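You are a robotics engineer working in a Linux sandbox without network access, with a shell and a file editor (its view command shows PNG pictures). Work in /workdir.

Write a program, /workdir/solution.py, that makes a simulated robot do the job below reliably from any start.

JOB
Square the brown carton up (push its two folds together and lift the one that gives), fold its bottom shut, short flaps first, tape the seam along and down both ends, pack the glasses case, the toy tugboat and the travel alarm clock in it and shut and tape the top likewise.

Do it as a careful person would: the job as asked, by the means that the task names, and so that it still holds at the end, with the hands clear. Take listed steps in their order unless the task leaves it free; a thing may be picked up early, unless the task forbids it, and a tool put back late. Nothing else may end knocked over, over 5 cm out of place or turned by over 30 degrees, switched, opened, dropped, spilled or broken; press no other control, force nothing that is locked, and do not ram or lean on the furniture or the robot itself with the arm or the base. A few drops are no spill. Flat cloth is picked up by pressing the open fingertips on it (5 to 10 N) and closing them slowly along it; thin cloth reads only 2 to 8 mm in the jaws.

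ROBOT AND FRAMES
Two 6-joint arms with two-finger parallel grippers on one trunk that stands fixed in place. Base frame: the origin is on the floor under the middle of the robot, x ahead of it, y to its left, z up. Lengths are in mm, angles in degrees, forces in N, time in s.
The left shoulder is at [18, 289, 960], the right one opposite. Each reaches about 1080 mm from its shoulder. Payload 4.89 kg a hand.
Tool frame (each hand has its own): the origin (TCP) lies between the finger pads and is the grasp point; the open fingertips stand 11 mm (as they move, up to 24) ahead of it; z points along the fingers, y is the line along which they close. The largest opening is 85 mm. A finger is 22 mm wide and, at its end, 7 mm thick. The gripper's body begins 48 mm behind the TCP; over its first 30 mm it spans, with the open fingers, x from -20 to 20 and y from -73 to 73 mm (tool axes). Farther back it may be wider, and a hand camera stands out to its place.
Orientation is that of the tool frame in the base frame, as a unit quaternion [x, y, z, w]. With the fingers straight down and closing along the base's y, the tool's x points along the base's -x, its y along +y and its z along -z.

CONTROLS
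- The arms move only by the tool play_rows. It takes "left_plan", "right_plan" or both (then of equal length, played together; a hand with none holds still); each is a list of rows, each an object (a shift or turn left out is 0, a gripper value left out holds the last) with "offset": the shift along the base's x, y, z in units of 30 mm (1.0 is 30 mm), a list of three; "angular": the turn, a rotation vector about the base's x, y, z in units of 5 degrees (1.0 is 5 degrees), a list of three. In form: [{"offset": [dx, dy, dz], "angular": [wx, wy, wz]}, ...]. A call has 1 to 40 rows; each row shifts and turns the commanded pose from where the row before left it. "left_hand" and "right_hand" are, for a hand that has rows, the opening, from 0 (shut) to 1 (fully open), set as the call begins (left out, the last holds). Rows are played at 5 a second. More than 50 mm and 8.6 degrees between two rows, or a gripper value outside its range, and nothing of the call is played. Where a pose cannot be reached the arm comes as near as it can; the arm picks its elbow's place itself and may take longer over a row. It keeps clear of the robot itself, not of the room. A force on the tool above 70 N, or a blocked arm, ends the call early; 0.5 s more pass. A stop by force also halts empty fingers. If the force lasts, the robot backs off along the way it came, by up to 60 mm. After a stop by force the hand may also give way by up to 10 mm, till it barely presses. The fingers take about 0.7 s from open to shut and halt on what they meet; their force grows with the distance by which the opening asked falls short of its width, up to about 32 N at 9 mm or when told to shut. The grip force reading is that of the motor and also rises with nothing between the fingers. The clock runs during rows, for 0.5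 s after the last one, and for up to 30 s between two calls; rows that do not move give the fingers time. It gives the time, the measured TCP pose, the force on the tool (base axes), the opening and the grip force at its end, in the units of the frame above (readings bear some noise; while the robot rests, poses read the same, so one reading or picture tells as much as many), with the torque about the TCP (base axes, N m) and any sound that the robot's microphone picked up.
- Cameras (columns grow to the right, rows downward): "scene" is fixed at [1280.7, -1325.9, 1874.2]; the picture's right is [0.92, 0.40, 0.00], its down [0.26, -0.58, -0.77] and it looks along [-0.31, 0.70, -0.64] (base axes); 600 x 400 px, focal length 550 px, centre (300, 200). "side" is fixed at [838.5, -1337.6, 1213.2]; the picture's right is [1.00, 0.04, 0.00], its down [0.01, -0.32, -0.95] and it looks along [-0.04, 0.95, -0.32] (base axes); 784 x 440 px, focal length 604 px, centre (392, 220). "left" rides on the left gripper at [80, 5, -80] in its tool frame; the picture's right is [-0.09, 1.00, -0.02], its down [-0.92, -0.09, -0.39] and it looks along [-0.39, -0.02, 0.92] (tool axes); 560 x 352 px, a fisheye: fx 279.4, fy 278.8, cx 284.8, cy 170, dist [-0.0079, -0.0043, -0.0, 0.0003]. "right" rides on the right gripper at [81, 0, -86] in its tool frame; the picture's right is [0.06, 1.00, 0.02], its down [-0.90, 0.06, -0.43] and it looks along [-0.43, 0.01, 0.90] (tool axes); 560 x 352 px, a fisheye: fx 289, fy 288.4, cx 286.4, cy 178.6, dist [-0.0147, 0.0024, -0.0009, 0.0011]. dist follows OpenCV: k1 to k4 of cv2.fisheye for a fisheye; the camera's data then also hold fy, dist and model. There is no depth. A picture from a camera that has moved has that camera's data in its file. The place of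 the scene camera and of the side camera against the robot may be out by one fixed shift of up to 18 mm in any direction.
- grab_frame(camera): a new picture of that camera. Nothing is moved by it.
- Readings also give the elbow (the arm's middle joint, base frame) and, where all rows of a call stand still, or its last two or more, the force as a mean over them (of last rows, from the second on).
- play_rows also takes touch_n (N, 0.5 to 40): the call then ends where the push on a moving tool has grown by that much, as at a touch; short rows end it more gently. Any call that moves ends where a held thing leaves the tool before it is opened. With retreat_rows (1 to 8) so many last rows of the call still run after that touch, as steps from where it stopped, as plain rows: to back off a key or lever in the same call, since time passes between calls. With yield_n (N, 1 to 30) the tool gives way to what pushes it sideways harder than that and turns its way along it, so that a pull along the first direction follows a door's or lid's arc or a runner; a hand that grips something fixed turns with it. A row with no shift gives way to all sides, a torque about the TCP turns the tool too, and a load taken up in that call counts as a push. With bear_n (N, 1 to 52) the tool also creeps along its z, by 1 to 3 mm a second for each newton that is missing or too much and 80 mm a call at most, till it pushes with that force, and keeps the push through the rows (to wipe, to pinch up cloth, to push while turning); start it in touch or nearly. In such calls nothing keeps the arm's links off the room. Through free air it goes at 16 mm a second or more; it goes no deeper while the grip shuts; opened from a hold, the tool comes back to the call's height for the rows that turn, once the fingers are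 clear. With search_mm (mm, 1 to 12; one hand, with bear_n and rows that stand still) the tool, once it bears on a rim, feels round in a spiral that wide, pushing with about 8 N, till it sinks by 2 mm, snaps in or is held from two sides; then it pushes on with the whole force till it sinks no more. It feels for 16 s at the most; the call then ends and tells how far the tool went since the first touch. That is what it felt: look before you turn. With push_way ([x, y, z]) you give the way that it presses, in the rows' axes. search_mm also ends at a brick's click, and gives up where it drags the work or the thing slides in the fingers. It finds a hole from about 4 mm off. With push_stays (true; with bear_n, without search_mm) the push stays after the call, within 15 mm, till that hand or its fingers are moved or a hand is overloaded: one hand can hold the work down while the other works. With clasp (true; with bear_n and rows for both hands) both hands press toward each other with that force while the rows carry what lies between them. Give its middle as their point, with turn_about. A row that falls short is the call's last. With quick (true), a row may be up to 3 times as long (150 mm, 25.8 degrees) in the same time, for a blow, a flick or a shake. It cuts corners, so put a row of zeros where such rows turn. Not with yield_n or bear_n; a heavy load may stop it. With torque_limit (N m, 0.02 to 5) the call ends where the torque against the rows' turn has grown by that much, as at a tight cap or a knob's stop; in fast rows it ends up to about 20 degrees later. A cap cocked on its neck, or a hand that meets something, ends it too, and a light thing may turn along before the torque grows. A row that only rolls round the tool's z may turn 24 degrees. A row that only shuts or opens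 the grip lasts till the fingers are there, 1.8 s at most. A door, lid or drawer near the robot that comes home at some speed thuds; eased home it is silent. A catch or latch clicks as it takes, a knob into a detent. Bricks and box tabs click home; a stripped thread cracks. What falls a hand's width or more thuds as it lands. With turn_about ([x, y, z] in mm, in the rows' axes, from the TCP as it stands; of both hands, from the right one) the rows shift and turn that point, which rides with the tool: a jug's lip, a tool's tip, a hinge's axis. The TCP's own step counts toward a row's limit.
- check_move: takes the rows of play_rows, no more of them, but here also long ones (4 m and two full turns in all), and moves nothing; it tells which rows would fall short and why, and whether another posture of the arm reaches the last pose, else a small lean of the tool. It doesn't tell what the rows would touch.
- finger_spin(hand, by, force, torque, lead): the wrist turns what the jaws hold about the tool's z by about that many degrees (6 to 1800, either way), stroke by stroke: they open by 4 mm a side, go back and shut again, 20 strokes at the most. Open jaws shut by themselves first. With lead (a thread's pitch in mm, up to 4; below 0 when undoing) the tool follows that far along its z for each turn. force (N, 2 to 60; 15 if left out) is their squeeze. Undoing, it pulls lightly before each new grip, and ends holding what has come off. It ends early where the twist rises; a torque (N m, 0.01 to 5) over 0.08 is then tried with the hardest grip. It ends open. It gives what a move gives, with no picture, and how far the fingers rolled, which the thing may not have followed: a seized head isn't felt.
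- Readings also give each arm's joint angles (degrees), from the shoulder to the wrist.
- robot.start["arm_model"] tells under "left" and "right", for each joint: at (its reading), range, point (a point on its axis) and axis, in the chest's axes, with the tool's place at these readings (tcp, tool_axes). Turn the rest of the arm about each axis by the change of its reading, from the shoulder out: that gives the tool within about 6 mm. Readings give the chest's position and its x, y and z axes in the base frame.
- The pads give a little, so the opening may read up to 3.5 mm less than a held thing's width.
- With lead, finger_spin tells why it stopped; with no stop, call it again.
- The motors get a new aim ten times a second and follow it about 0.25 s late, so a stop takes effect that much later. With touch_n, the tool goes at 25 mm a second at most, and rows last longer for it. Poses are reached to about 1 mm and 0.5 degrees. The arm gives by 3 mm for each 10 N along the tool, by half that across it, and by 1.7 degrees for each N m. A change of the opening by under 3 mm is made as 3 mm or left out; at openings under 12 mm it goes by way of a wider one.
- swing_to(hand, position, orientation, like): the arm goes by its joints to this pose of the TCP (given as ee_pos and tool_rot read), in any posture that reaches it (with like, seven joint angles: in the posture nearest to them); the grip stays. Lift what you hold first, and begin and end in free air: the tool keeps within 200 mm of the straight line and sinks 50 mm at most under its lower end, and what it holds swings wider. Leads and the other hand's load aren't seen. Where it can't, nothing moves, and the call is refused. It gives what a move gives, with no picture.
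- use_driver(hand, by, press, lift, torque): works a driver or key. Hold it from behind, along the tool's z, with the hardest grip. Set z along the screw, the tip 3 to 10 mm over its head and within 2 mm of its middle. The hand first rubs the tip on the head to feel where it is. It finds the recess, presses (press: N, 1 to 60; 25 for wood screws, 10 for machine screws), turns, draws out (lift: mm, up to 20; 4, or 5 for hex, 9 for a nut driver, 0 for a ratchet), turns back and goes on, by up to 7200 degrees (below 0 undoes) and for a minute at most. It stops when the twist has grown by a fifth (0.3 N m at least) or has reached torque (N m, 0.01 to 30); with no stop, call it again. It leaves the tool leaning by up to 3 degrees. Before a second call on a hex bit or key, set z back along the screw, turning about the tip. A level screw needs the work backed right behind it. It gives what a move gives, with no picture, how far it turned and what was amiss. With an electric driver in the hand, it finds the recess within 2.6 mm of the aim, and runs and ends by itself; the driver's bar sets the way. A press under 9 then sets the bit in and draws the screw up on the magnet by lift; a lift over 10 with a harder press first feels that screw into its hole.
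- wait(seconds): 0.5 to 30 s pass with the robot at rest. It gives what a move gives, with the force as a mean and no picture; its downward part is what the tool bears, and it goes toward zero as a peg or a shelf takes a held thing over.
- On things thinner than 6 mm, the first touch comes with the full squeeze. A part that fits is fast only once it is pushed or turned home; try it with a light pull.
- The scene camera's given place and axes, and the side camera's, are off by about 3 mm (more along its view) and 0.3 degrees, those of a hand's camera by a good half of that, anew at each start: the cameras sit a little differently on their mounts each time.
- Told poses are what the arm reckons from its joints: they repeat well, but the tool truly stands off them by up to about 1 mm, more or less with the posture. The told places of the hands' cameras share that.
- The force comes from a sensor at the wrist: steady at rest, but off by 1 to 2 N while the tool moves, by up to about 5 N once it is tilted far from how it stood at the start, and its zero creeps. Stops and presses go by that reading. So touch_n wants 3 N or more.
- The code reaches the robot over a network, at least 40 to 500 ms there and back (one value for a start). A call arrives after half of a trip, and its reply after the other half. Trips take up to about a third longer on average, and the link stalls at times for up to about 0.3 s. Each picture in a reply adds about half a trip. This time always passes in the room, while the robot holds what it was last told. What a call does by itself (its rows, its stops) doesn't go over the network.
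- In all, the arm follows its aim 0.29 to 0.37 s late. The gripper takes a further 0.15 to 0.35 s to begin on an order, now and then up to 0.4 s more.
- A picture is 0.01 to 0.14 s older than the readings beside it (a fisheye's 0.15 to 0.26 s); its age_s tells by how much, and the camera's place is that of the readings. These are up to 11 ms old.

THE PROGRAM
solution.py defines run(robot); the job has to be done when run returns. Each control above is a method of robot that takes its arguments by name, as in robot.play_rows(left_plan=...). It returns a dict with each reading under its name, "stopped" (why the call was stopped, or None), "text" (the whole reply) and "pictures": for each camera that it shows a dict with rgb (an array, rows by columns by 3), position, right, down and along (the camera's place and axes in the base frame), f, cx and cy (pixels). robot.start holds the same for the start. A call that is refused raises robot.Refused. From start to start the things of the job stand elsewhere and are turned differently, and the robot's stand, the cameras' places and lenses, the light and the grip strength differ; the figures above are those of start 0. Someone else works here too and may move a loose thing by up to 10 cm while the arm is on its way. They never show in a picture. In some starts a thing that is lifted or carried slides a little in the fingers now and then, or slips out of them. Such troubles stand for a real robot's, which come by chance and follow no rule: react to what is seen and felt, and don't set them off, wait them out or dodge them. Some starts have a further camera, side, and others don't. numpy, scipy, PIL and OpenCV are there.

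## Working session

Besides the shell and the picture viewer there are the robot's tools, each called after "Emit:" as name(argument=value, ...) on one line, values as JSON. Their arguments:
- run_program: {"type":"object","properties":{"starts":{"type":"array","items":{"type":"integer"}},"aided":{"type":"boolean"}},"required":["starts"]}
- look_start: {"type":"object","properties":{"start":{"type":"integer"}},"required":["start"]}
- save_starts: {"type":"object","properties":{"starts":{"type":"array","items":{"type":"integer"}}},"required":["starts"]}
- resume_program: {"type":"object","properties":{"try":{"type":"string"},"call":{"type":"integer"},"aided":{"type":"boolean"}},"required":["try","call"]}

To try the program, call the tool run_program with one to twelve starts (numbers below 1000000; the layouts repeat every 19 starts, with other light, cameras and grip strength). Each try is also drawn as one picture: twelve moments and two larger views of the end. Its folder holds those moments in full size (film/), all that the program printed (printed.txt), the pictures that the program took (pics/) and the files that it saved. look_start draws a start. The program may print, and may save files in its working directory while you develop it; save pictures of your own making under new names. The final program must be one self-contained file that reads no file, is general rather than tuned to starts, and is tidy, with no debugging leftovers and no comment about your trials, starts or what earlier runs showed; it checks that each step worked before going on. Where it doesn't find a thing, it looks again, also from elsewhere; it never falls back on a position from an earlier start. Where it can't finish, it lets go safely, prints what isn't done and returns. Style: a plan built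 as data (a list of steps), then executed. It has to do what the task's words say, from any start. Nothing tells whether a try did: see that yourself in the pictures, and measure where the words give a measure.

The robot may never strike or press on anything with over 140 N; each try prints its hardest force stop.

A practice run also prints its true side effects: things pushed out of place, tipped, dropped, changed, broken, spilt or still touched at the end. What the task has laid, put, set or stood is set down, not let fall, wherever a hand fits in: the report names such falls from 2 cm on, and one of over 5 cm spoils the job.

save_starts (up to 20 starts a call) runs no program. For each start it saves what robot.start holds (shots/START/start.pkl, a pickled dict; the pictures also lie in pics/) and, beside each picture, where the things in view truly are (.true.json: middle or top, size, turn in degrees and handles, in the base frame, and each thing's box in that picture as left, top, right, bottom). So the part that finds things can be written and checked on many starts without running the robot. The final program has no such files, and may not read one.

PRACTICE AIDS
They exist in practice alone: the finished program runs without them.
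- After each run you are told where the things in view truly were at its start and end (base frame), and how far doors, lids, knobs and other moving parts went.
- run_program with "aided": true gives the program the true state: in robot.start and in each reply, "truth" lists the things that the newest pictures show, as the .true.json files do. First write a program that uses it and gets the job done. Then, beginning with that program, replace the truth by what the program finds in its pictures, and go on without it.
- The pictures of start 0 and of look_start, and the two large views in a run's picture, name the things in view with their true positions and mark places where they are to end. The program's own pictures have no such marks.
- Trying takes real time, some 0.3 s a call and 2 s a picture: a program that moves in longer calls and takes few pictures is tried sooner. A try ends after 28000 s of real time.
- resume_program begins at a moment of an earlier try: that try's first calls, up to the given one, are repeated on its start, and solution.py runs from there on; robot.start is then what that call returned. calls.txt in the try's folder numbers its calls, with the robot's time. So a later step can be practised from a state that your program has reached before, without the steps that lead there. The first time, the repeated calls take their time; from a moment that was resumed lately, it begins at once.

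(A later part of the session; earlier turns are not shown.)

```bash
cd /workdir && cat src/d_vision.py src/e_things.py src/g_bench.py
```

```text
# ---------------------------------------------------------------- seeing

AHEAD = (700, 0)
Fit = collections.namedtuple('Fit', 'pose quality cover')


def prism(outline, low, high):
    return np.array([(x, y, z) for x, y in outline for z in (low, high)], float)


def block(*spans):
    return np.array(list(itertools.product(*spans)), float)


def circle(x, y, radius):
    return [(x + radius * cos(a), y + radius * sin(a)) for a in range(0, 360, 20)]


def corners(box):
    return apply(box[0], block(*[(-h, h) for h in box[1]]))


class Sight:
    """A hand camera's picture, cast onto a rectangle of a plane and divided into cells."""

    def __init__(self, shot, plane, half, cell=2.0):
        picture, (centres, radii) = shot
        self.plane, self.half, self.cell = plane, np.array(half[:2], float), cell
        self.eye = apply(inv(plane), picture['position'])
        u, v = np.meshgrid(*[np.arange(-h, h, cell, dtype=np.float32) for h in self.half])
        self.points = apply(plane, np.stack([u, v, 0 * u], -1))
        rays = self.points - picture['position']
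        rays /= np.linalg.norm(rays, axis=-1, keepdims=True)
        x, y, z = (rays @ picture[axis] for axis in ('right', 'down', 'along'))
        angle = np.arctan2(np.hypot(x, y), z)
        scale = angle * np.polyval([*picture['dist'][::-1], 1], angle ** 2) / (np.hypot(x, y) + 1e-9)
        column = np.float32(picture['cx'] - 0.5 + picture['f'] * scale * x)
        row = np.float32(picture['cy'] - 0.5 + picture['fy'] * scale * y)
        height, width = picture['rgb'].shape[:2]
        self.seen = (angle < 0.93) & (column > 1) & (column < width - 2) & (row > 1) & (row < height - 2)
        self.colour = np.log(cv2.remap(np.float32(picture['rgb']), column, row, cv2.INTER_LINEAR) + 4)
        toward = centres - picture['position']
        tangent = (toward ** 2).sum(-1) - radii ** 2
        behind = (rays[::3, ::3] @ toward[tangent > 0].T > np.sqrt(tangent[tangent > 0])).any(-1)
        self.seen &= cv2.resize(np.uint8(behind), self.seen.shape[::-1]) == 0

    def cast(self, points):
        """Outline, in cells, of a convex body as it appears on the plane."""
        local = apply(inv(self.plane), points) - self.eye
        flat = self.eye[:2] + local[:, :2] * (self.eye[2] / np.maximum(-local[:, 2:], 20))
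        return cv2.convexHull(np.float32((flat + self.half) / self.cell))[:, 0]

    def covered(self, bodies):
        mask = np.zeros(self.seen.shape, np.uint8)
        for body in bodies:
            cv2.fillConvexPoly(mask, np.int32(self.cast(body).round()), 1)
        return mask > 0

    def balance(self, where=True):
        """Takes the table's grey, as it appears in `where`, for neutral."""
        dull = self.seen & where & (np.ptp(self.colour, axis=-1) < 0.33)
        if dull.sum() > 200:
            grey = np.median(self.colour[dull], 0)
            near = dull & (np.ptp(self.colour - grey, axis=-1) < 0.12) & (np.abs(self.colour - grey)[..., 1] < 0.35)
            self.colour = self.colour - (np.median(self.colour[near], 0) if near.any() else grey)
        return self

    def shows(self, tint):
        """For each cell, from -1 (surely not of this tint) over 0 (unseen, or white) to 1 (surely so)."""
        r, g, b = np.moveaxis(self.colour, -1, 0)
        white = np.minimum(b - 0.35, 0.25 - np.abs(r - b))
        margin = {'blue': lambda: b - r - 0.22,
                  'red': lambda: np.minimum(r - 2 * g + b - 0.15, r - g - 0.33),
                  'yellow': lambda: np.minimum(g - b - 0.25, 2 * g - r - b - 0.2),
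                  'brown': lambda: np.minimum(r - b - 0.2, 0.5 - r + g),
                  'white': lambda: white,
                  'light': lambda: np.maximum(r, g) - 0.35,
                  'grey': lambda: np.minimum(2 * (0.12 - np.ptp(self.colour, axis=-1)), 0.3 - g)}[tint]()
        return np.float32(np.clip(margin / 0.1, np.clip(white / 0.1, -1, 0), 1) * self.seen)


def enclosed(sums, outline):
    """Sum of a map within a polygon, from the map's running sums along its rows."""
    edges = np.roll(outline, -1, 0) - outline
    along = outline[:, None] + edges[:, None] * np.linspace(0.0125, 0.9875, 40, dtype=np.float32)[:, None]
    values = cv2.remap(sums, np.minimum(along[..., 0] - 0.5, sums.shape[1] - 1), along[..., 1], cv2.INTER_LINEAR)
    return float(values.mean(1) @ edges[:, 1])


def fit(sights, tint, bodies, guesses):
    """Moves convex bodies over the plane until they cover their tint best."""
    def pose_of(p):
        return sights[0].plane @ placed(p[0], p[1], 0, math.degrees(p[2] / size))

    def cost(p):
        there = [apply(pose_of(p), body) for body in bodies]
        return -sum(enclosed(table, sight.cast(body)) for sight, table in zip(sights, sums) for body in there)

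    def descend(p, reach, within):
        simplex = np.vstack([p, p + reach * np.eye(3)])
        return minimize(cost, p, method='Nelder-Mead', options={'initial_simplex': simplex, 'xatol': within, 'fatol': 1e9}).x

    size = np.abs(np.vstack(bodies)[:, :2]).max()
    sums = [np.cumsum(cv2.GaussianBlur(sight.shows(tint), (0, 0), min(size / 30, 4)), 1) for sight in sights]
    starts = sorted((np.array([x, y, math.radians(yaw) * size]) for x, y, yaw in guesses), key=cost)[:4]
    best = descend(min((descend(p, size / 5, 2) for p in starts), key=cost), 3, 0.1)
    return Fit(pose_of(best), likeness(sights, tint, bodies, pose_of(best)), -cost(best))


def likeness(sights, tint, bodies, pose):
    """From 0 to 1: how much of the bodies' outline is seen, with their tint within it and none without."""
    inside, outside, rim = [], [], 0
    for sight in sights:
        values = sight.shows(tint)
        mask, brush = np.uint8(sight.covered([apply(pose, body) for body in bodies])), np.ones((3, 3), np.uint8)
        inner = cv2.erode(mask, brush, iterations=2) > cv2.erode(mask, brush, iterations=5)
        outer = cv2.dilate(mask, brush, iterations=5) > cv2.dilate(mask, brush, iterations=2)
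        inside += list(values[inner & (values != 0)] > 0)
        outside += list(values[outer & sight.seen] <= 0)
        rim = max(rim, np.count_nonzero(values[inner]) / max(inner.sum(), 1))
    return np.mean(inside or 0) * np.mean(outside or 0) * math.sqrt(rim)


def doubt(sights, tint, bodies):
    """From -1 to 1: how much better bodies would cover their tint if they lay a finger's width aside, or nowhere."""
    def gain(others):
        changes = np.concatenate([(values * (sight.covered(others) * 1 - mask)).ravel()
                                  for sight, values, mask in zip(sights, maps, masks)])
        return changes.sum() / (np.abs(changes).sum() + 60)

    maps, masks = [sight.shows(tint) for sight in sights], [sight.covered(bodies) for sight in sights]
    return max([gain([])] + [gain([body + (x, y, 0) for body in bodies]) for x, y in circle(0, 0, 18)[::2]])


def search(sights, tint, bodies):
    """Tries the bodies on each patch of their tint that has about the right size; returns the best fit."""
    middle = (bodies[-1].min(0) + bodies[-1].max(0)) / 2
    footprint = sum(cv2.contourArea(cv2.convexHull(np.float32(body[:, :2]))) for body in bodies)
    spots = []
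    for sight in sights:
        solid = cv2.morphologyEx(np.uint8(sight.shows(tint) > 0), cv2.MORPH_OPEN, np.ones((3, 3), np.uint8))
        _, _, stats, centres = cv2.connectedComponentsWithStats(solid)
        for area, centre in zip(stats[1:, 4] * sight.cell ** 2, centres[1:] * sight.cell - sight.half):
            spot = centre + (sight.eye[:2] - centre) * middle[2] / sight.eye[2]
            if 0.08 < area / footprint < 6 and all(np.linalg.norm(spot - other) > 25 for other in spots):
                spots.append(spot)
    fits = [fit(sights, tint, bodies, [(*(spot - apply(turn(Z, yaw), middle)[:2]), yaw) for yaw in range(0, 360, 20)])
            for spot in spots]
    return max(fits, key=lambda found: found.quality, default=Fit(None, 0, 0))


def table_level(shots):
    """Height of the level plane on which two pictures agree best."""
    def agreement(z):
        sights = [Sight(shot, frame((*AHEAD, z)), (300, 400), 5) for shot in shots]
        one, two = (np.tanh(30 * (cv2.GaussianBlur(sight.colour, (0, 0), 1) - cv2.GaussianBlur(sight.colour, (0, 0), 2)).sum(-1))
                    for sight in sights)
        both = cv2.erode(np.uint8(sights[0].seen & sights[1].seen), np.ones((9, 9), np.uint8)) > 0
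        return (one * two)[both].sum() / math.sqrt((one ** 2)[both].sum() * (two ** 2)[both].sum() + 1e-9)

    rough = max(range(620, 840, 15), key=agreement)
    return float(max(range(rough - 10, rough + 11, 2), key=agreement))


def table_outline(shots, level):
    """Pose and half sizes of the rectangle that holds the table's grey and has sharp edges."""
    def best_run(values):
        sums = np.concatenate([[0], np.cumsum(values)])
        end = int(np.argmax(sums - np.minimum.accumulate(sums)))
        return slice(int(np.argmin(sums[:end + 1])), end)

    def sharpest(grey, sharp, at, inward):
        return max(((sharp[k] @ (grey[k + 3 * inward] > 0), k) for k in range(at - 5 * inward, at + 28 * inward, inward)
                    if 3 <= k < 397), default=(0, at))

    def rectangle(yaw):
        grey, sharp = (cv2.warpAffine(m, cv2.getRotationMatrix2D((200, 200), yaw, 1), (400, 400)) for m in (votes, edges))
        rows = slice(170, 230)
        for _ in range(4):
            columns = best_run(grey[rows].sum(0))
            rows = best_run(grey[:, columns].sum(1))
        strength, sides = np.array([sharpest(grey[rows].T, sharp[rows].T, columns.start, 1),
                                    sharpest(grey[:, columns], sharp[:, columns], rows.start, 1),
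                                    sharpest(grey[rows].T, sharp[rows].T, columns.stop, -1),
                                    sharpest(grey[:, columns], sharp[:, columns], rows.stop, -1)]).T
        low, high = (sides.reshape(2, 2) - 200) * 5
        score = grey[rows, columns].sum() + 3 * strength.sum()
        return score, plane @ turn(Z, yaw) @ frame((*(low + high) / 2, 0)), (high - low) / 2

    plane = frame((*AHEAD, level))
    sights = [Sight(shot, plane, (1000, 1000), 5) for shot in shots]
    for sight in sights:
        sight.seen &= ~sight.covered([corners(BODY[0])])
        sight.balance(np.linalg.norm(sight.points[..., :2] - AHEAD, axis=-1) < 250)
    agreed, seen = sum(sight.shows('grey') > 0 for sight in sights), sum(sight.seen * 1 for sight in sights)
    votes = np.float32(np.where(agreed > 0.6 * seen, np.minimum(seen, 2) / 2, np.where(seen > 0, -0.4, -0.05)))
    edges = np.float32(sum(np.tanh(8 * np.sqrt(np.square(np.gradient(sight.colour, axis=(0, 1))).sum((0, 3)))) * sight.seen
                           for sight in sights))
    return max((rectangle(yaw) for yaw in np.arange(0, 90, 0.5)), key=lambda found: found[0])[1:]


# ---------------------------------------------------------------- the things, each in a frame that lies on the table

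Shape = collections.namedtuple('Shape', 'name tint bodies bounds balls', defaults=[NOTHING])
CARTON, GUN, CASE, BOAT, CLOCK, LEAFLET = 'carton', 'tape gun', 'glasses case', 'toy tugboat', 'alarm clock', 'leaflet'
GOODS = (CASE, BOAT, CLOCK)
HALF_LENGTH, HALF_WIDTH, HALF_HEIGHT, FLAP = 113.75, 78.5, 50.0, 74.0
ROLLER = np.array([141.5, -50.5, 29])


def card(*bodies):
    points = np.vstack(bodies)
    return Shape(CARTON, 'brown', [points], np.column_stack([points.min(0), points.max(0)]))


def lying(near, far):
    return card(block((-HALF_LENGTH, HALF_LENGTH), (-near, far), (0, 2 * HALF_WIDTH)))


def standing(middle, near=0, far=None):
    """The carton with its middle at that height and its upper long flaps, at -y and at +y, folded by these angles."""
    rim = middle + HALF_HEIGHT
    edges = [block(np.array([-1, 1]) * (106 if angle else 112), [side * (HALF_WIDTH - FLAP * sin(angle))], [rim + FLAP * cos(angle)])
             for side, angle in ((-1, near), (1, near if far is None else far))]
    return card(block((-HALF_LENGTH, HALF_LENGTH), (-HALF_WIDTH, HALF_WIDTH), (0, rim)), *edges)


def small(name, tint, size, outline, low, high):
    """A thing to be packed. Its tint shows within an outline, of which the half at +y is given, between two heights."""
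    x, y, z = np.array(size) / 2
    body = prism([(u, side * v) for u, v in outline for side in (-1, 1)], low, high)
    return Shape(name, tint, [body], ((-x, x), (-y, y), (0, 2 * z)),
                 block(np.array([-1, 0, 1]) * max(x - y, 0), [0], [z], [max(y, z) + 6]))


FLAT = card(block((-185, 185), (-123, 123), (2, 9)))._replace(
    balls=block(np.linspace(-185, 185, 13), np.linspace(-123, 123, 9), [5], [0]))
LABEL = block((25, 125), (-30, 30), [8])
TAPE_ROLL = prism(circle(38, 10, 55) + circle(141, -50, 14), 0, 56)
TAPE_GUN = Shape(GUN, 'red', [block((-153, -26), (-26, -6), (13, 46)), prism(circle(38, 10, 37), 54, 55)],
                 ((-154, 154), (-63, 63), (0, 58)),
                 np.array([(x, y, 29, 34) for x, y in circle(38, 10, 23)[::3] + [(95, -20), (130, -40)]]
                          + [(x, -16, 29, 22) for x in (-50, -90, -132)]))
SHAPES = [
    Shape(LEAFLET, 'light', [np.array([(x, y, z) for x in (-210, 210) for y, z in ((-96, 0), (40, 265))], float)],
          ((-210, 210), (-96, 96), (0, 265))),
    TAPE_GUN,
    FLAT,
    small(CASE, 'blue', (140, 52, 32), [(-70, 18), (-62, 26), (62, 26), (70, 18)], 4, 28),
    small(CASE, 'blue', (140, 32, 52), [(-69, 14), (69, 14)], 4, 48),
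    small(BOAT, 'red', (92, 42, 44), [(-46, 14), (-36, 21), (15, 21), (46, 0)], 6, 22),
    small(BOAT, 'red', (92, 60, 42), [(-44, 11), (44, 11)], 2, 40),
    small(CLOCK, 'yellow', (30, 56, 54), [(-14, 27), (14, 27)], 3, 49),
    small(CLOCK, 'yellow', (54, 56, 30), [(-26, 27), (26, 27)], 2, 28)]


def box_around(pose, bounds):
    return pose @ frame(np.mean(bounds, 1)), np.ptp(bounds, axis=1) / 2


def grip_width(shape):
    return 22 if shape.name == GUN else 2 * shape.bounds[1][1]


# ---------------------------------------------------------------- finding the things

class Bench(Arms):
    """The arms together with what they have found out about the table and the things on it."""

    def __init__(self, robot):
        super().__init__(robot)
        self.top = self.half = None
        self.places, self.shapes, self.mounts, self.doubts = {}, {}, {}, {}
        self.forms = {shape.name: [each for each in SHAPES if each.name == shape.name] for shape in SHAPES}

    def note(self, name, pose, shape=None):
        self.places[name], self.shapes[name] = pose, shape or self.shapes[name]
        self.things[name] = box_around(pose, self.shapes[name].bounds)
        if name == LEAFLET:
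            self.things[name] = box_around(pose @ frame((0, -96, 0)) @ turn(X, -24), ((-210, 210), (0, 170), (0, 295)))

    def shot(self, hand):
        picture = self.robot.grab_frame(camera=hand)['pictures'][hand]
        axes = Rotation.from_matrix(np.column_stack([picture[axis] for axis in ('right', 'down', 'along')])).as_matrix()
        self.mounts[hand] = inv(self.pose(hand)) @ frame(picture['position'], axes)
        return picture, tuple(map(np.concatenate, zip(*[self.balls(each) for each in HANDS])))

    def sight(self, shot, without):
        """The table as a picture shows it, without some of the known things."""
        sight = Sight(shot, self.top, self.half, 1.5)
        sight.seen &= ~sight.covered([corners(BODY[0])])
        sight.seen &= ~sight.covered([apply(self.places[name], body * 1.04) for name in without
                                      for body in self.shapes[name].bodies + [TAPE_ROLL] * (name == GUN)])
        return sight.balance()

    def others(self, name):
        return [other for other in self.places if other != name and other in self.things]

    def on_table(self, points):
        """How far points lie within the table's edges."""
        return (self.half - np.abs(apply(inv(self.top), points)[..., :2])).min(-1)

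    def rest(self, *hands):
        for hand in hands:
            if distance(self.aim[hand], lookout(hand))[0] > 5:
                self.travel(hand, lookout(hand))

    def make_way(self, hand, poses):
        """Takes the other arm aside if it is near to where a hand is to go."""
        if mutual_gap(self.balls(hand, joints_for(hand, poses)), self.balls(OTHER[hand])).min() < 60:
            self.rest(OTHER[hand])

    def overview(self):
        """Pictures of the whole table, taken by both hands from high up."""
        shots = []
        for ahead, lean in ((150, 15), (0, -10)):
            self.play({hand: lookout(hand, ahead, lean) for hand in HANDS}, rest=3, grips=dict.fromkeys(HANDS, STROKE))
            shots += [self.shot(hand) for hand in HANDS]
        return shots

    def look(self, box, margin=25, side=None):
        """Takes a camera to where it sees all of a box, from above or else from one side, and takes a picture."""
        points, views = corners(box), []
        target = points.mean(0)
        for hand in HANDS:
            home, tilts = (shoulder(hand) - target, (0, 15, 30, 45, 55)) if side is None else (side, (45, 55))
            poses, costs = [], []
            for tilt, around, roll in itertools.product(tilts, range(-50, 51, 25), range(0, 360, 30)):
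                toward = apply(turn(Z, around), unit(home * (1, 1, 0)))
                camera = tool_at(target, leaning(toward, tilt), toward) @ turn(Z, roll)
                local = apply(inv(camera), points)
                back = max(((np.abs(local[:, :2]) + margin) / (0.9, 0.42) - local[:, 2:]).max(), 250)
                poses.append(camera @ frame(-Z * back) @ turn(X, -9) @ inv(self.mounts[hand]))
                costs.append(tilt + back / 10 + abs(around) / 5)
            q = joints_for(hand, np.array(poses))
            for k in np.flatnonzero(joint_room(q) > 6):
                views.append((costs[k] + 0.1 * np.abs(q[k] - self.joints(hand)).max(), hand, poses[k], q[k]))
        for _, hand, pose, q in sorted(views, key=lambda view: view[0]):
            balls, resting = self.balls(hand, q, STROKE), self.balls(OTHER[hand], joints_for(OTHER[hand], lookout(OTHER[hand])))
            if min(own_gap(balls), self.room_gap(balls), mutual_gap(balls, resting)) > 25:
                if box_gap(self.balls(OTHER[hand]), box) < 150:
                    self.rest(OTHER[hand])
                self.make_way(hand, [pose])
                self.travel(hand, pose, STROKE)
                return self.shot(hand)
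        raise Trouble('no camera gets the view that is needed')

    def is_taped(self, top):
        """Whether a band of another colour shows along the seam and down each end of the carton."""
        def share(shot, face, length, contrast):
            sight = Sight(shot, face, (length / 2, 60), 1)
            colour = cv2.blur(sight.colour, (5, 1))
            middle, sides = np.median(colour[48:72], 0), np.median(np.vstack([colour[:24], colour[-24:]]), 0)
            print('   ', (100 * np.linalg.norm(middle - sides, axis=-1))[::int(length / 10)].round().astype(int))  # DEBUG
            return np.mean(np.linalg.norm(middle - sides, axis=-1) > contrast)

        place, shares = self.places[CARTON], []
        for end in (place, place @ turn(Z, 180)):
            shot = self.look(box_around(end, ((40, HALF_LENGTH), (-60, 60), (top - 70, top))), side=end[:3, 0])
            shares += [share(shot, end @ frame((55, 0, top)), 110, 0.07),
                       share(shot, end @ frame((HALF_LENGTH, 0, top - 23)) @ turn(Y, 90), 36, 0.3)]
        return min(shares) > 0.7

    def recognise(self, name, sights, least):
        """Notes where, and in which of its forms, the sights show a thing. Returns whether they do so well enough."""
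        fits = [(search(sights, shape.tint, shape.bodies), shape) for shape in self.forms[name]]
        (pose, quality, _), shape = max(fits, key=lambda pair: (pair[0].quality > least, pair[0].cover))
        seen(self, name, fits, sights)  # DEBUG
        if quality <= least:
            return False
        middle = frame(np.mean(shape.bounds, 1))
        ways = [pose, pose @ middle @ turn(Z, 180) @ inv(middle)]
        if shape is FLAT:
            pose = max(ways, key=lambda way: sum(sight.shows('white')[sight.covered([apply(way, LABEL)])].clip(0).sum()
                                                 for sight in sights))
        elif name == CARTON:
            pose = min(ways, key=lambda way: way[1, 0])
        self.note(name, pose, shape)
        return True

    def locate(self, name):
        """Finds a thing anew: where it was, then around there, then anywhere on the table."""
        misses = 0
        for _ in range(6):
            before = self.things[name]
            shot = self.look(before, 25 + 0.3 * before[1][2] + 60 * (misses % 2))
            if self.recognise(name, [self.sight(shot, self.others(name))], 0.55):
                shift = distance(before[0], self.things[name][0])[0]
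                if shift > 7:
                    self.doubts.pop(name, None)
                if shift < 40:
                    return self.places[name]
            else:
                misses += 1
                if misses % 2 == 0:
                    self.rest(*HANDS)
                    self.find_all(self.overview())
        raise Trouble('the %s is not to be seen as it should be' % name)

    def find_all(self, shots):
        """Looks for every thing in the pictures; returns the names of those it did not find."""
        found = []
        for name in self.forms:
            if self.recognise(name, [self.sight(shot, found) for shot in shots], 0.35):
                found.append(name)
        return [name for name in self.forms if name not in found]

    def feel_table(self):
        """Touches a free spot of the table with shut fingers, for its exact height."""
        spots = np.array([(x, y, self.table) for x in range(400, 850, 25) for y in range(-400, 401, 25)], float)
        free = np.min([box_gap((spots[:, None], np.zeros(1)), box) for box in self.things.values()] + [self.on_table(spots)], 0)
        spot = spots[np.argmax(np.minimum(free, 110) - 0.1 * np.linalg.norm(spots[:, :2] - AHEAD, axis=1))]
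        hand = 'left' if spot[1] > 0 else 'right'
        self.travel(hand, tool_at(spot + 25 * Z, Z, -X, (0, 0, fingertip(0))), 0)
        if not self.shift({hand: -100 * Z}, step=3, touch_n=4):
            raise Trouble('the table is not where it seems to be')
        self.shift({hand: 6 * Z}, rest=3)
        self.press({hand: -Z}, 8, 3.3, self.forces())
        self.table = self.pose(hand)[2, 3] - fingertip(0)
        self.shift({hand: 60 * Z})
        self.rest(hand)

    def find_table(self, shots):
        self.top, self.half = table_outline(shots, self.table)
        if self.half[0] < self.half[1]:
            self.top, self.half = self.top @ turn(Z, 90), self.half[::-1]
        missing = self.find_all(shots)
        marker = self.places[LEAFLET][:3, 3] if LEAFLET in self.places else 2 * self.top[:3, 3]
        side = np.sign(apply(inv(self.top), marker)[1])
        self.things['wall'] = (self.top @ frame((0, side * (self.half[1] + 200), 0)), np.array([2500, 200, 2000]))
        return missing


def lookout(hand, ahead=0, lean=-10):
    return tool_at((520 + ahead, 230 if hand == 'left' else -400, 1250), leaning(-X, lean), -X)
```

```bash
cd /workdir && cat src/f_moves.py src/h_worker.py
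```

```text
# ---------------------------------------------------------------- manoeuvres: lists of moves in a thing's frame

Move = collections.namedtuple('Move', 'kind ways options')
LEG = 47


def move(kind, *moments, **options):
    """A move through moments, each of which gives poses by hand. `kind` names the method of Worker that makes it."""
    return Move(kind, {hand: [moment[hand] for moment in moments] for hand in (moments[0] if moments else ())}, options)


def within(place, moves):
    return [each._replace(ways={hand: [place @ pose for pose in way] for hand, way in each.ways.items()}) for each in moves]


def together(one, two):
    return [a._replace(ways={**a.ways, **b.ways}) for a, b in zip(one, two)]


def grip_on(shape, along, lean, camera):
    """A grip across a thing's y axis; the hand leans toward the thing's +x, and the camera is on that (+1) side or not."""
    point = (along, -16, 32) if shape.name == GUN else (along, 0, max(31, shape.bounds[2][1] - 16))
    return tool_at(point, leaning(X, lean), camera * X)


def using_grips(shape):
    """The hands and grips with which a thing can be put to its use."""
    if shape.name == GUN:
        return [('right', grip_on(shape, -65, lean, 1)) for lean in (-45, -36, -54)]
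    along, lean = {CASE: (-10, -10), BOAT: (0, -10), CLOCK: (0, 25)}[shape.name]
    return [(hand, grip_on(shape, along * camera, lean * camera, camera)) for hand in HANDS for camera in (1, -1)]


def carrying_grips(shape):
    along, leans = (-60, (0, -25, -50)) if shape.name == GUN else (0, (0, -25, 25))
    return [(hand, grip_on(shape, along, lean, camera)) for hand in HANDS for lean in leans for camera in (1, -1)]


def holding(kind, shape, hand, grip):
    load = np.column_stack([apply(inv(grip), shape.balls[:, :3]), shape.balls[:, 3]])
    return move(kind, hand=hand, width=grip_width(shape), load=load)


def picking(shape, hand, grip):
    return [move('fly', {hand: moved(grip, 75 * Z)}, opening=grip_width(shape) + 22),
            move('verify', name=shape.name, hands=[hand]),
            move('creep', {hand: grip}),
            move('verify', name=shape.name, hands=[hand]),
            holding('take', shape, hand, grip),
            move('glide', {hand: moved(grip, 75 * Z)})]


def putting(shape, hand, grip):
    return [holding('hold', shape, hand, grip),
            move('fly', {hand: moved(grip, (120 if shape.name == GUN else 75) * Z)}),
            move('land', {hand: grip}),
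            move('release', hand=hand, opening=grip_width(shape) + 22),
            move('glide', {hand: moved(grip, 75 * Z)})]


def dragging(name, hand, touch, opening, force, places):
    """Fingertips press on a thing's top and take it along over the table, through poses given in its own frame."""
    return [move('fly', {hand: moved(touch @ frame(-30 * Z), 35 * Z)}, opening=opening),
            move('verify', name=name, hands=[hand]),
            move('feel', {hand: moved(touch, 5 * Z)}, {hand: moved(touch, -force / 2.5 * Z)}, force=force, stiffness=3),
            move('glide', *[{hand: place @ moved(touch, -force / 2.5 * Z)} for place in places], step=8),
            move('glide', {hand: places[-1] @ moved(touch, 60 * Z)})]


def squaring(lifter):
    """Pushes the flat carton's folds together, raises the one at +x and bends the walls well past square."""
    def hold(push, lean=0):
        return tool_at((push - 185, 0, 1 + 22 * sin(lean)), leaning(-X, lean), -X, (-11, 0, 21))

    def lift(angle, push=0):
        lean, up = np.interp(angle, [40, 90], [0, -15]), np.interp(angle, [10, 50], [7.7, 20])
        radius, up = (150 - up, 0) if angle > 90 - lean else (150, up)
        point = (35 + radius * cos(angle) + 3.5 * sin(angle) - push, 0,
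                 3.5 + radius * sin(angle) - 3.5 * cos(angle) * min(1, angle / 40))
        return tool_at(point, leaning(X, lean), X, (-11, 0, 21 - up))

    def both(angle, push, z=0):
        return {holder: moved(hold(push, np.interp(angle, [20, 80], [0, 35])), z * Z),
                lifter: moved(lift(angle, push * (angle <= 20)), z * Z)}

    holder = OTHER[lifter]
    rise = [(3, 8), (4, 8), (6, 8), (8, 7.2), (10, 5.6), (13, 4), (16, 2.8), (20, 1.6)] + [(a, 2) for a in range(25, 111, 5)]
    return [move('fly', both(2, -14, 60), opening=51),
            move('verify', name=CARTON, hands=HANDS),
            move('glide', both(2, -14), step=10),
            move('feel', both(2, 2), both(2, 8), force=40, stiffness=6.6),
            move('glide', *[both(*each) for each in rise]),
            move('glide', {holder: moved(hold(-30, 35), 3 * Z)}, {holder: moved(hold(-60, 30), 100 * Z)},
                 {holder: moved(hold(-60, 10), 170 * Z)}),
            move('glide', *[{lifter: lift(angle)} for angle in range(115, 141, 5)]),
            move('dwell', seconds=4),
            move('glide', *[{lifter: lift(angle)} for angle in range(125, 64, -10)], {lifter: moved(lift(65), (45, 0, 60))})]


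def turning(hand, before, after, degrees, lean, bias, goal=np.eye(4)):
    """One hand's share in clasping the carton by its ends and rolling it over, its middle from height `before` to `after`."""
    def clasp(place, height, share, gap):
        pose = tool_at(out * (HALF_LENGTH + gap), leaning(out, lean), camera * Z, (11 * camera, 0, 21))
        return {hand: place @ frame(height * Z) @ turn(X, bias + (share - 0.5) * degrees) @ pose}

    start, aloft = np.eye(4), 168 if degrees else before + 20
    out, camera = MIRROR[hand] * X, 1 if lean > 42 else -1
    return [move('fly', clasp(start, before + 30, 0, 50), opening=51),
            move('verify', name=CARTON, hands=HANDS),
            move('glide', clasp(start, before, 0, 40)),
            move('feel', clasp(start, before, 0, 1), clasp(start, before, 0, -4), force=12, stiffness=3.5, step=7),
            move('glide', clasp(start, aloft, 0, -4),
                 *[clasp(place, aloft, (k + 1) / 15, -4) for k, place in enumerate(between(start, goal, 15))]),
            move('glide', clasp(goal, after + 1, 1, -4), step=10),
            move('glide', clasp(goal, after + 1, 1, 15), step=5),
            move('glide', clasp(goal, after + 30, 1, 35))]


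def folding_short(middle):
    """Bends both short flaps far in, so that they stay nearly shut."""
    def on_flaps(angle, off=0, up=0):
        poses = {}
        for hand, side in MIRROR.items():
            out = side * X
            point = out * 112 + Z * (middle + 44 + up) + leaning(-out, angle) * 55 + leaning(out, 90 - angle) * (2 + off)
            poses[hand] = tool_at(point, leaning(out, 20), out, (np.interp(angle, [40, 100], [-11, 11]), 0, 24.5))
        return poses

    return [move('fly', on_flaps(0, 25, 60), opening=0),
            move('verify', name=CARTON, hands=HANDS),
            move('glide', on_flaps(0, 25), *[on_flaps(angle) for angle in np.linspace(0, 124, 14)], step=12),
            move('dwell', seconds=5, bearing=dict.fromkeys(HANDS, 1)),
            move('glide', on_flaps(100), on_flaps(80), on_flaps(60), on_flaps(30, 0, 90))]


def folding_long(middle, hand, side):
    """Folds a long flap by bearing on its edge, which doesn't push the carton away."""
    def on_edge(angle, up=0):
        point = out * 76.75 + Z * (middle + 48 + 1.75 * sin(angle) + up) + leaning(-out, angle) * np.interp(angle, [15, 35], [72, 76])
        contact = np.interp(angle, [20, 75], [-2, -5]), 0, 21
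        return {hand: tool_at(point, leaning(out, np.interp(angle, [30, 75], [15, 26])), out, contact)}

    out = side * Y
    return [move('fly', on_edge(0, 40), opening=51),
            move('glide', on_edge(0, 10)),
            move('glide', *[on_edge(angle) for angle in range(0, 76, 5)], step=4),
            move('dwell', seconds=5, bearing={hand: 2.5}),
            move('glide', on_edge(60, 3), on_edge(45, 3), on_edge(30, 3), on_edge(20, 70), on_edge(-50, 150))]


def folding_first(middle, hand, side):
    """Folds a long flap while the other hand keeps the short ones down."""
    weight = tool_at(Z * (middle + 44) - 41 * side * Y, leaning(-side * Y, 14), -side * Y, (11, 0, 11))
    down, up = {OTHER[hand]: weight}, {OTHER[hand]: moved(weight, (0, 10 * side, 115))}
    return [move('fly', up, opening=STROKE),
            move('creep', down, force=15),
            *folding_long(middle, hand, side),
            move('glide', up)]


def taping(middle, grip, along, lean, twist):
    """The left hand keeps the flaps down while the gun rolls up one end, along the seam and down the other end."""
    def gun(x, z, pitch):
        nose = X * cos(pitch) - Z * sin(pitch)
        return {'right': frame((x, 0, z), np.column_stack([nose, np.cross(Y, nose), Y])) @ frame(-ROLLER) @ grip}

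    def astride(z):
        return {'left': tool_at((70, 0, z), leaning(X, 24), X, (11, 0, 11))}

    def beside(z):
        camera = 1 if lean < 40 else -1
        return {'left': placed(along, -56, z, twist - 90) @ tool_at(0 * Z, leaning(X, lean), camera * X, (11 * camera, 0, 17))}

    return within(placed(0, 0, middle + HALF_HEIGHT, 180), [
        holding('hold', TAPE_GUN, 'right', grip),
        move('fly', astride(95), opening=STROKE),
        move('verify', name=CARTON, hands=['left']),
        move('feel', astride(40), astride(0), astride(-2), force=16, stiffness=3),
        move('fly', gun(-185, -30, 72)),
        move('roll', gun(-140, -LEG, 72), *[gun(-126, z, 72) for z in np.linspace(-LEG, -7, 4)], force=5.6, stiffness=0.6),
        move('hear', sound='rip'),
        move('glide', gun(-129, -7, 75), gun(-129, 3, 85), gun(-124, 12, 92), gun(-114, 16, 100), step=5),
        move('roll', gun(-104, 17, 108), *[gun(x, 12, 108) for x in np.linspace(-104, -25, 4)], force=7.5, stiffness=2.3),
        move('glide', astride(50)),
        move('fly', beside(50), opening=68),
        move('feel', beside(4), beside(-3), force=14, stiffness=3),
        move('roll', gun(-25, 14, 108), *[gun(x, 12, 108) for x in np.linspace(-25, 106, 5)], force=7.5, stiffness=2.3),
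        move('glide', gun(106, 15, 112), gun(116, 16, 124), gun(126, 11, 134), gun(131, 1, 141), step=5),
        move('roll', gun(131, -8, 141), *[gun(126, z, 141) for z in np.linspace(-8, -LEG, 4)], force=5.6, stiffness=0.7),
        move('glide', gun(120, -LEG, 124), step=5),
        move('hear', sound='snap'),
        move('glide', gun(150, 8 - LEG, 124), gun(175, 10, 120)),
        move('glide', beside(60))])


def packing(shape, hand, grip):
    """Lowers a thing to its place on the carton's floor; the hand is tilted so that it fits between the flaps."""
    x, y, tilt = {CASE: (-15, -26, -18), BOAT: (-15, 26, 18), CLOCK: (91 - shape.bounds[0][1] / 2, 0, 0)}[shape.name]
    height = 8 + grip[2, 3] * cos(tilt) + grip_width(shape) / 2 * abs(sin(tilt))
    pose = frame((x, y, height)) @ turn(X, tilt) @ turn(Z, 180 * (grip[0, 0] > 0)) @ frame(axes=grip[:3, :3])
    return [holding('hold', shape, hand, grip),
            move('fly', {hand: moved(pose, 205 * Z)}),
            move('verify', name=CARTON, hands=[hand]),
            move('land', {hand: pose}),
            holding('hold', shape, hand, grip),
            move('release', hand=hand, opening=grip_width(shape) + 8),
            move('glide', {hand: pose @ frame(-25 * Z)}, {hand: moved(pose, 205 * Z)}, step=12)]


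# The variants among which the roomiest is chosen.
CLASPS = list(itertools.product((55, 45, 65, 28, 36), (0, 15, -15, 30)))
WEIGHTS = [(0, 30, 20), (0, 50, 20), (50, 55, 0)]
FOLDS = list(itertools.product(HANDS, (1, -1)))


# ---------------------------------------------------------------- judging and making manoeuvres

AMPLE = 25.0


def postures(places, moves):
    """Runs through a manoeuvre in many frames at once; yields hand, joints, riding spheres and whether it flew there."""
    opening, load = dict.fromkeys(HANDS, STROKE), dict.fromkeys(HANDS, NOTHING)
    for kind, ways, options in moves:
        for hand in [options['hand']] if 'hand' in options else ways:
            opening[hand] = options.get('opening', options.get('width', opening[hand]))
            load[hand] = NOTHING if kind == 'release' else options.get('load', load[hand])
        for moment in list(zip(*ways.values()))[::-3][::-1]:
            yield kind == 'fly', {hand: (joints_for(hand, places @ pose), np.vstack([hand_balls(opening[hand]), load[hand]]))
                                  for hand, pose in zip(ways, moment)}


def reach_room(places, moves):
    """For each frame, the degrees left to the joints' limits all through a manoeuvre."""
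    room, last = np.full(len(places), AMPLE), {}
    for flown, moment in postures(places, moves):
        for hand, (q, _) in moment.items():
            jump = 0 if flown else np.nan_to_num(np.abs(q - last[hand]).max(-1))
            room, last[hand] = np.min([room, joint_room(q), 100 - jump + 0 * room], 0), q
    return room


class Worker(Bench):
    """Makes manoeuvres. Each kind of move is a method that takes the hands' ways in the base frame."""

    def __init__(self, robot):
        super().__init__(robot)
        self.offset, self.zero = {}, self.forces()

    def room(self, places, moves, skip, body=None):
        """For each frame, the least room (mm or degrees) that the arms have in a manoeuvre around `body`."""
        room = reach_room(places, moves)
        kept, balls = room > 0, {}
        for _, moment in postures(places[kept], moves) if kept.any() else ():
            balls.update({hand: arm_balls(hand, *posture) for hand, posture in moment.items()})
            gaps = [room[kept]] + ([mutual_gap(*balls.values())] if len(balls) == 2 else [])
            for hand in moment:
                centres, radii = part(balls[hand], LINKS)
                gaps += [own_gap(balls[hand]), (centres[..., 2] - radii).min(-1) - self.table]
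                gaps += [box_gap(part(balls[hand], MOVING), box) for name, box in self.things.items() if name not in skip]
                if body:
                    local = (centres - places[kept, None, :3, 3]) @ places[kept, :3, :3]
                    gaps.append(box_gap((local, radii), box_around(np.eye(4), body.bounds)))
            room[kept] = np.min(gaps, 0)
        return room

    def best(self, place, variants, skip, body=None, least=0):
        """The first variant of a manoeuvre that has ample room in one frame, or else the one with most room."""
        chosen = None
        for moves in variants:
            room = self.room(place[None], moves, skip, body)[0] if least < AMPLE else least
            if room > least:
                chosen, least = moves, room
        if chosen is None:
            raise Trouble('the arms have no room for this')
        return chosen

    def perform(self, place, moves):
        moves = within(place, moves)
        first = next(hand for each in moves for hand in each.ways)
        self.make_way(first, [pose for each in moves for pose in each.ways.get(first, [])])
        self.sounds, self.offset = [], dict.fromkeys(HANDS, 0 * Z)
        for kind, ways, options in moves:
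            if kind == 'fly':
                self.offset.update(dict.fromkeys(ways, 0 * Z))
            getattr(self, kind)({hand: [moved(pose, self.offset[hand]) for pose in way] for hand, way in ways.items()}, **options)
            trace(self, place, kind, ways)  # DEBUG

    def fly(self, ways, opening=None):
        for hand, (pose,) in ways.items():
            self.travel(hand, pose, opening)
        self.wait(0.5)
        self.zero.update({hand: self.force(hand) for hand in ways})

    def glide(self, ways, step=20):
        self.play(ways, step, rest=3)

    def feel(self, ways, force, stiffness, step=10):
        """Goes toward the last pose as far as it takes to push with that force; later poses are shifted alike."""
        zero = self.forces()
        self.glide({hand: way[:-1] for hand, way in ways.items()}, step)
        self.press({hand: unit((way[-1] - way[-2])[:3, 3]) for hand, way in ways.items()}, force, stiffness, zero)
        for hand, way in ways.items():
            self.offset[hand] = self.offset[hand] + (self.aim[hand] - way[-1])[:3, 3]

    def roll(self, ways, force, stiffness):
        """Comes down on a surface from the first pose, and keeps pressing on it through the others."""
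        (hand, (clear, *way)), = ways.items()
        self.glide({hand: [clear]}, 8)
        zero, toward, depth = self.forces(), unit((way[0] - clear)[:3, 3]), 0
        for pose in way:
            self.glide({hand: [moved(pose, depth * toward)]}, 7)
            self.press({hand: toward}, force, stiffness, zero)
            depth = (self.aim[hand] - pose)[:3, 3] @ toward
        self.offset[hand] = self.offset[hand] + (depth - force / stiffness) * toward

    def creep(self, ways, force=6):
        if self.play(ways, 5, rest=3, touch_n=force):
            raise Trouble('something is in the way of the %s hand' % ' or the '.join(ways))

    def land(self, ways):
        (hand, (pose,)), = ways.items()
        touched = self.play({hand: moved(pose, 15 * Z)}, 5, touch_n=10) or self.play({hand: moved(pose, -15 * Z)}, 1.2, touch_n=4)
        if not touched or distance(self.aim[hand], pose)[0] > 35:
            raise Trouble('the %s hand cannot set its load down' % hand)

    def dwell(self, _, seconds, bearing=None):
        self.wait(seconds)
        for hand, force in (bearing or {}).items():
            if np.linalg.norm(self.force(hand) - self.zero[hand]) < force:
                raise Trouble('the %s hand has missed its flap' % hand)

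    def hear(self, _, sound):
        if sound not in ' '.join(self.sounds):
            raise Trouble('the tape was not heard to ' + sound)

    def take(self, _, hand, width, load):
        self.grip(hand, 0)
        self.hold(_, hand, width, load)

    def hold(self, _, hand, width, load):
        if not 0.6 * width < self.opening(hand) < width + 8:
            raise Trouble('the %s hand does not hold what it should' % hand)
        self.load[hand] = load

    def release(self, _, hand, opening):
        self.load[hand] = NOTHING
        self.grip(hand, opening)

    def verify(self, _, name, hands):
        """Makes sure, from where the hands hover, that a thing still is where it was seen."""
        sights = [self.sight(self.shot(hand), self.others(name)) for hand in hands]
        shape = self.shapes[name]
        misfit = doubt(sights, shape.tint, [apply(self.places[name], body) for body in shape.bodies])
        print('  verify %s %.2f' % (name, misfit))  # DEBUG
        if misfit > self.doubts.get(name, 0.15) + 0.2:
            self.doubts[name] = misfit
            raise Trouble('the %s has moved' % name)
```

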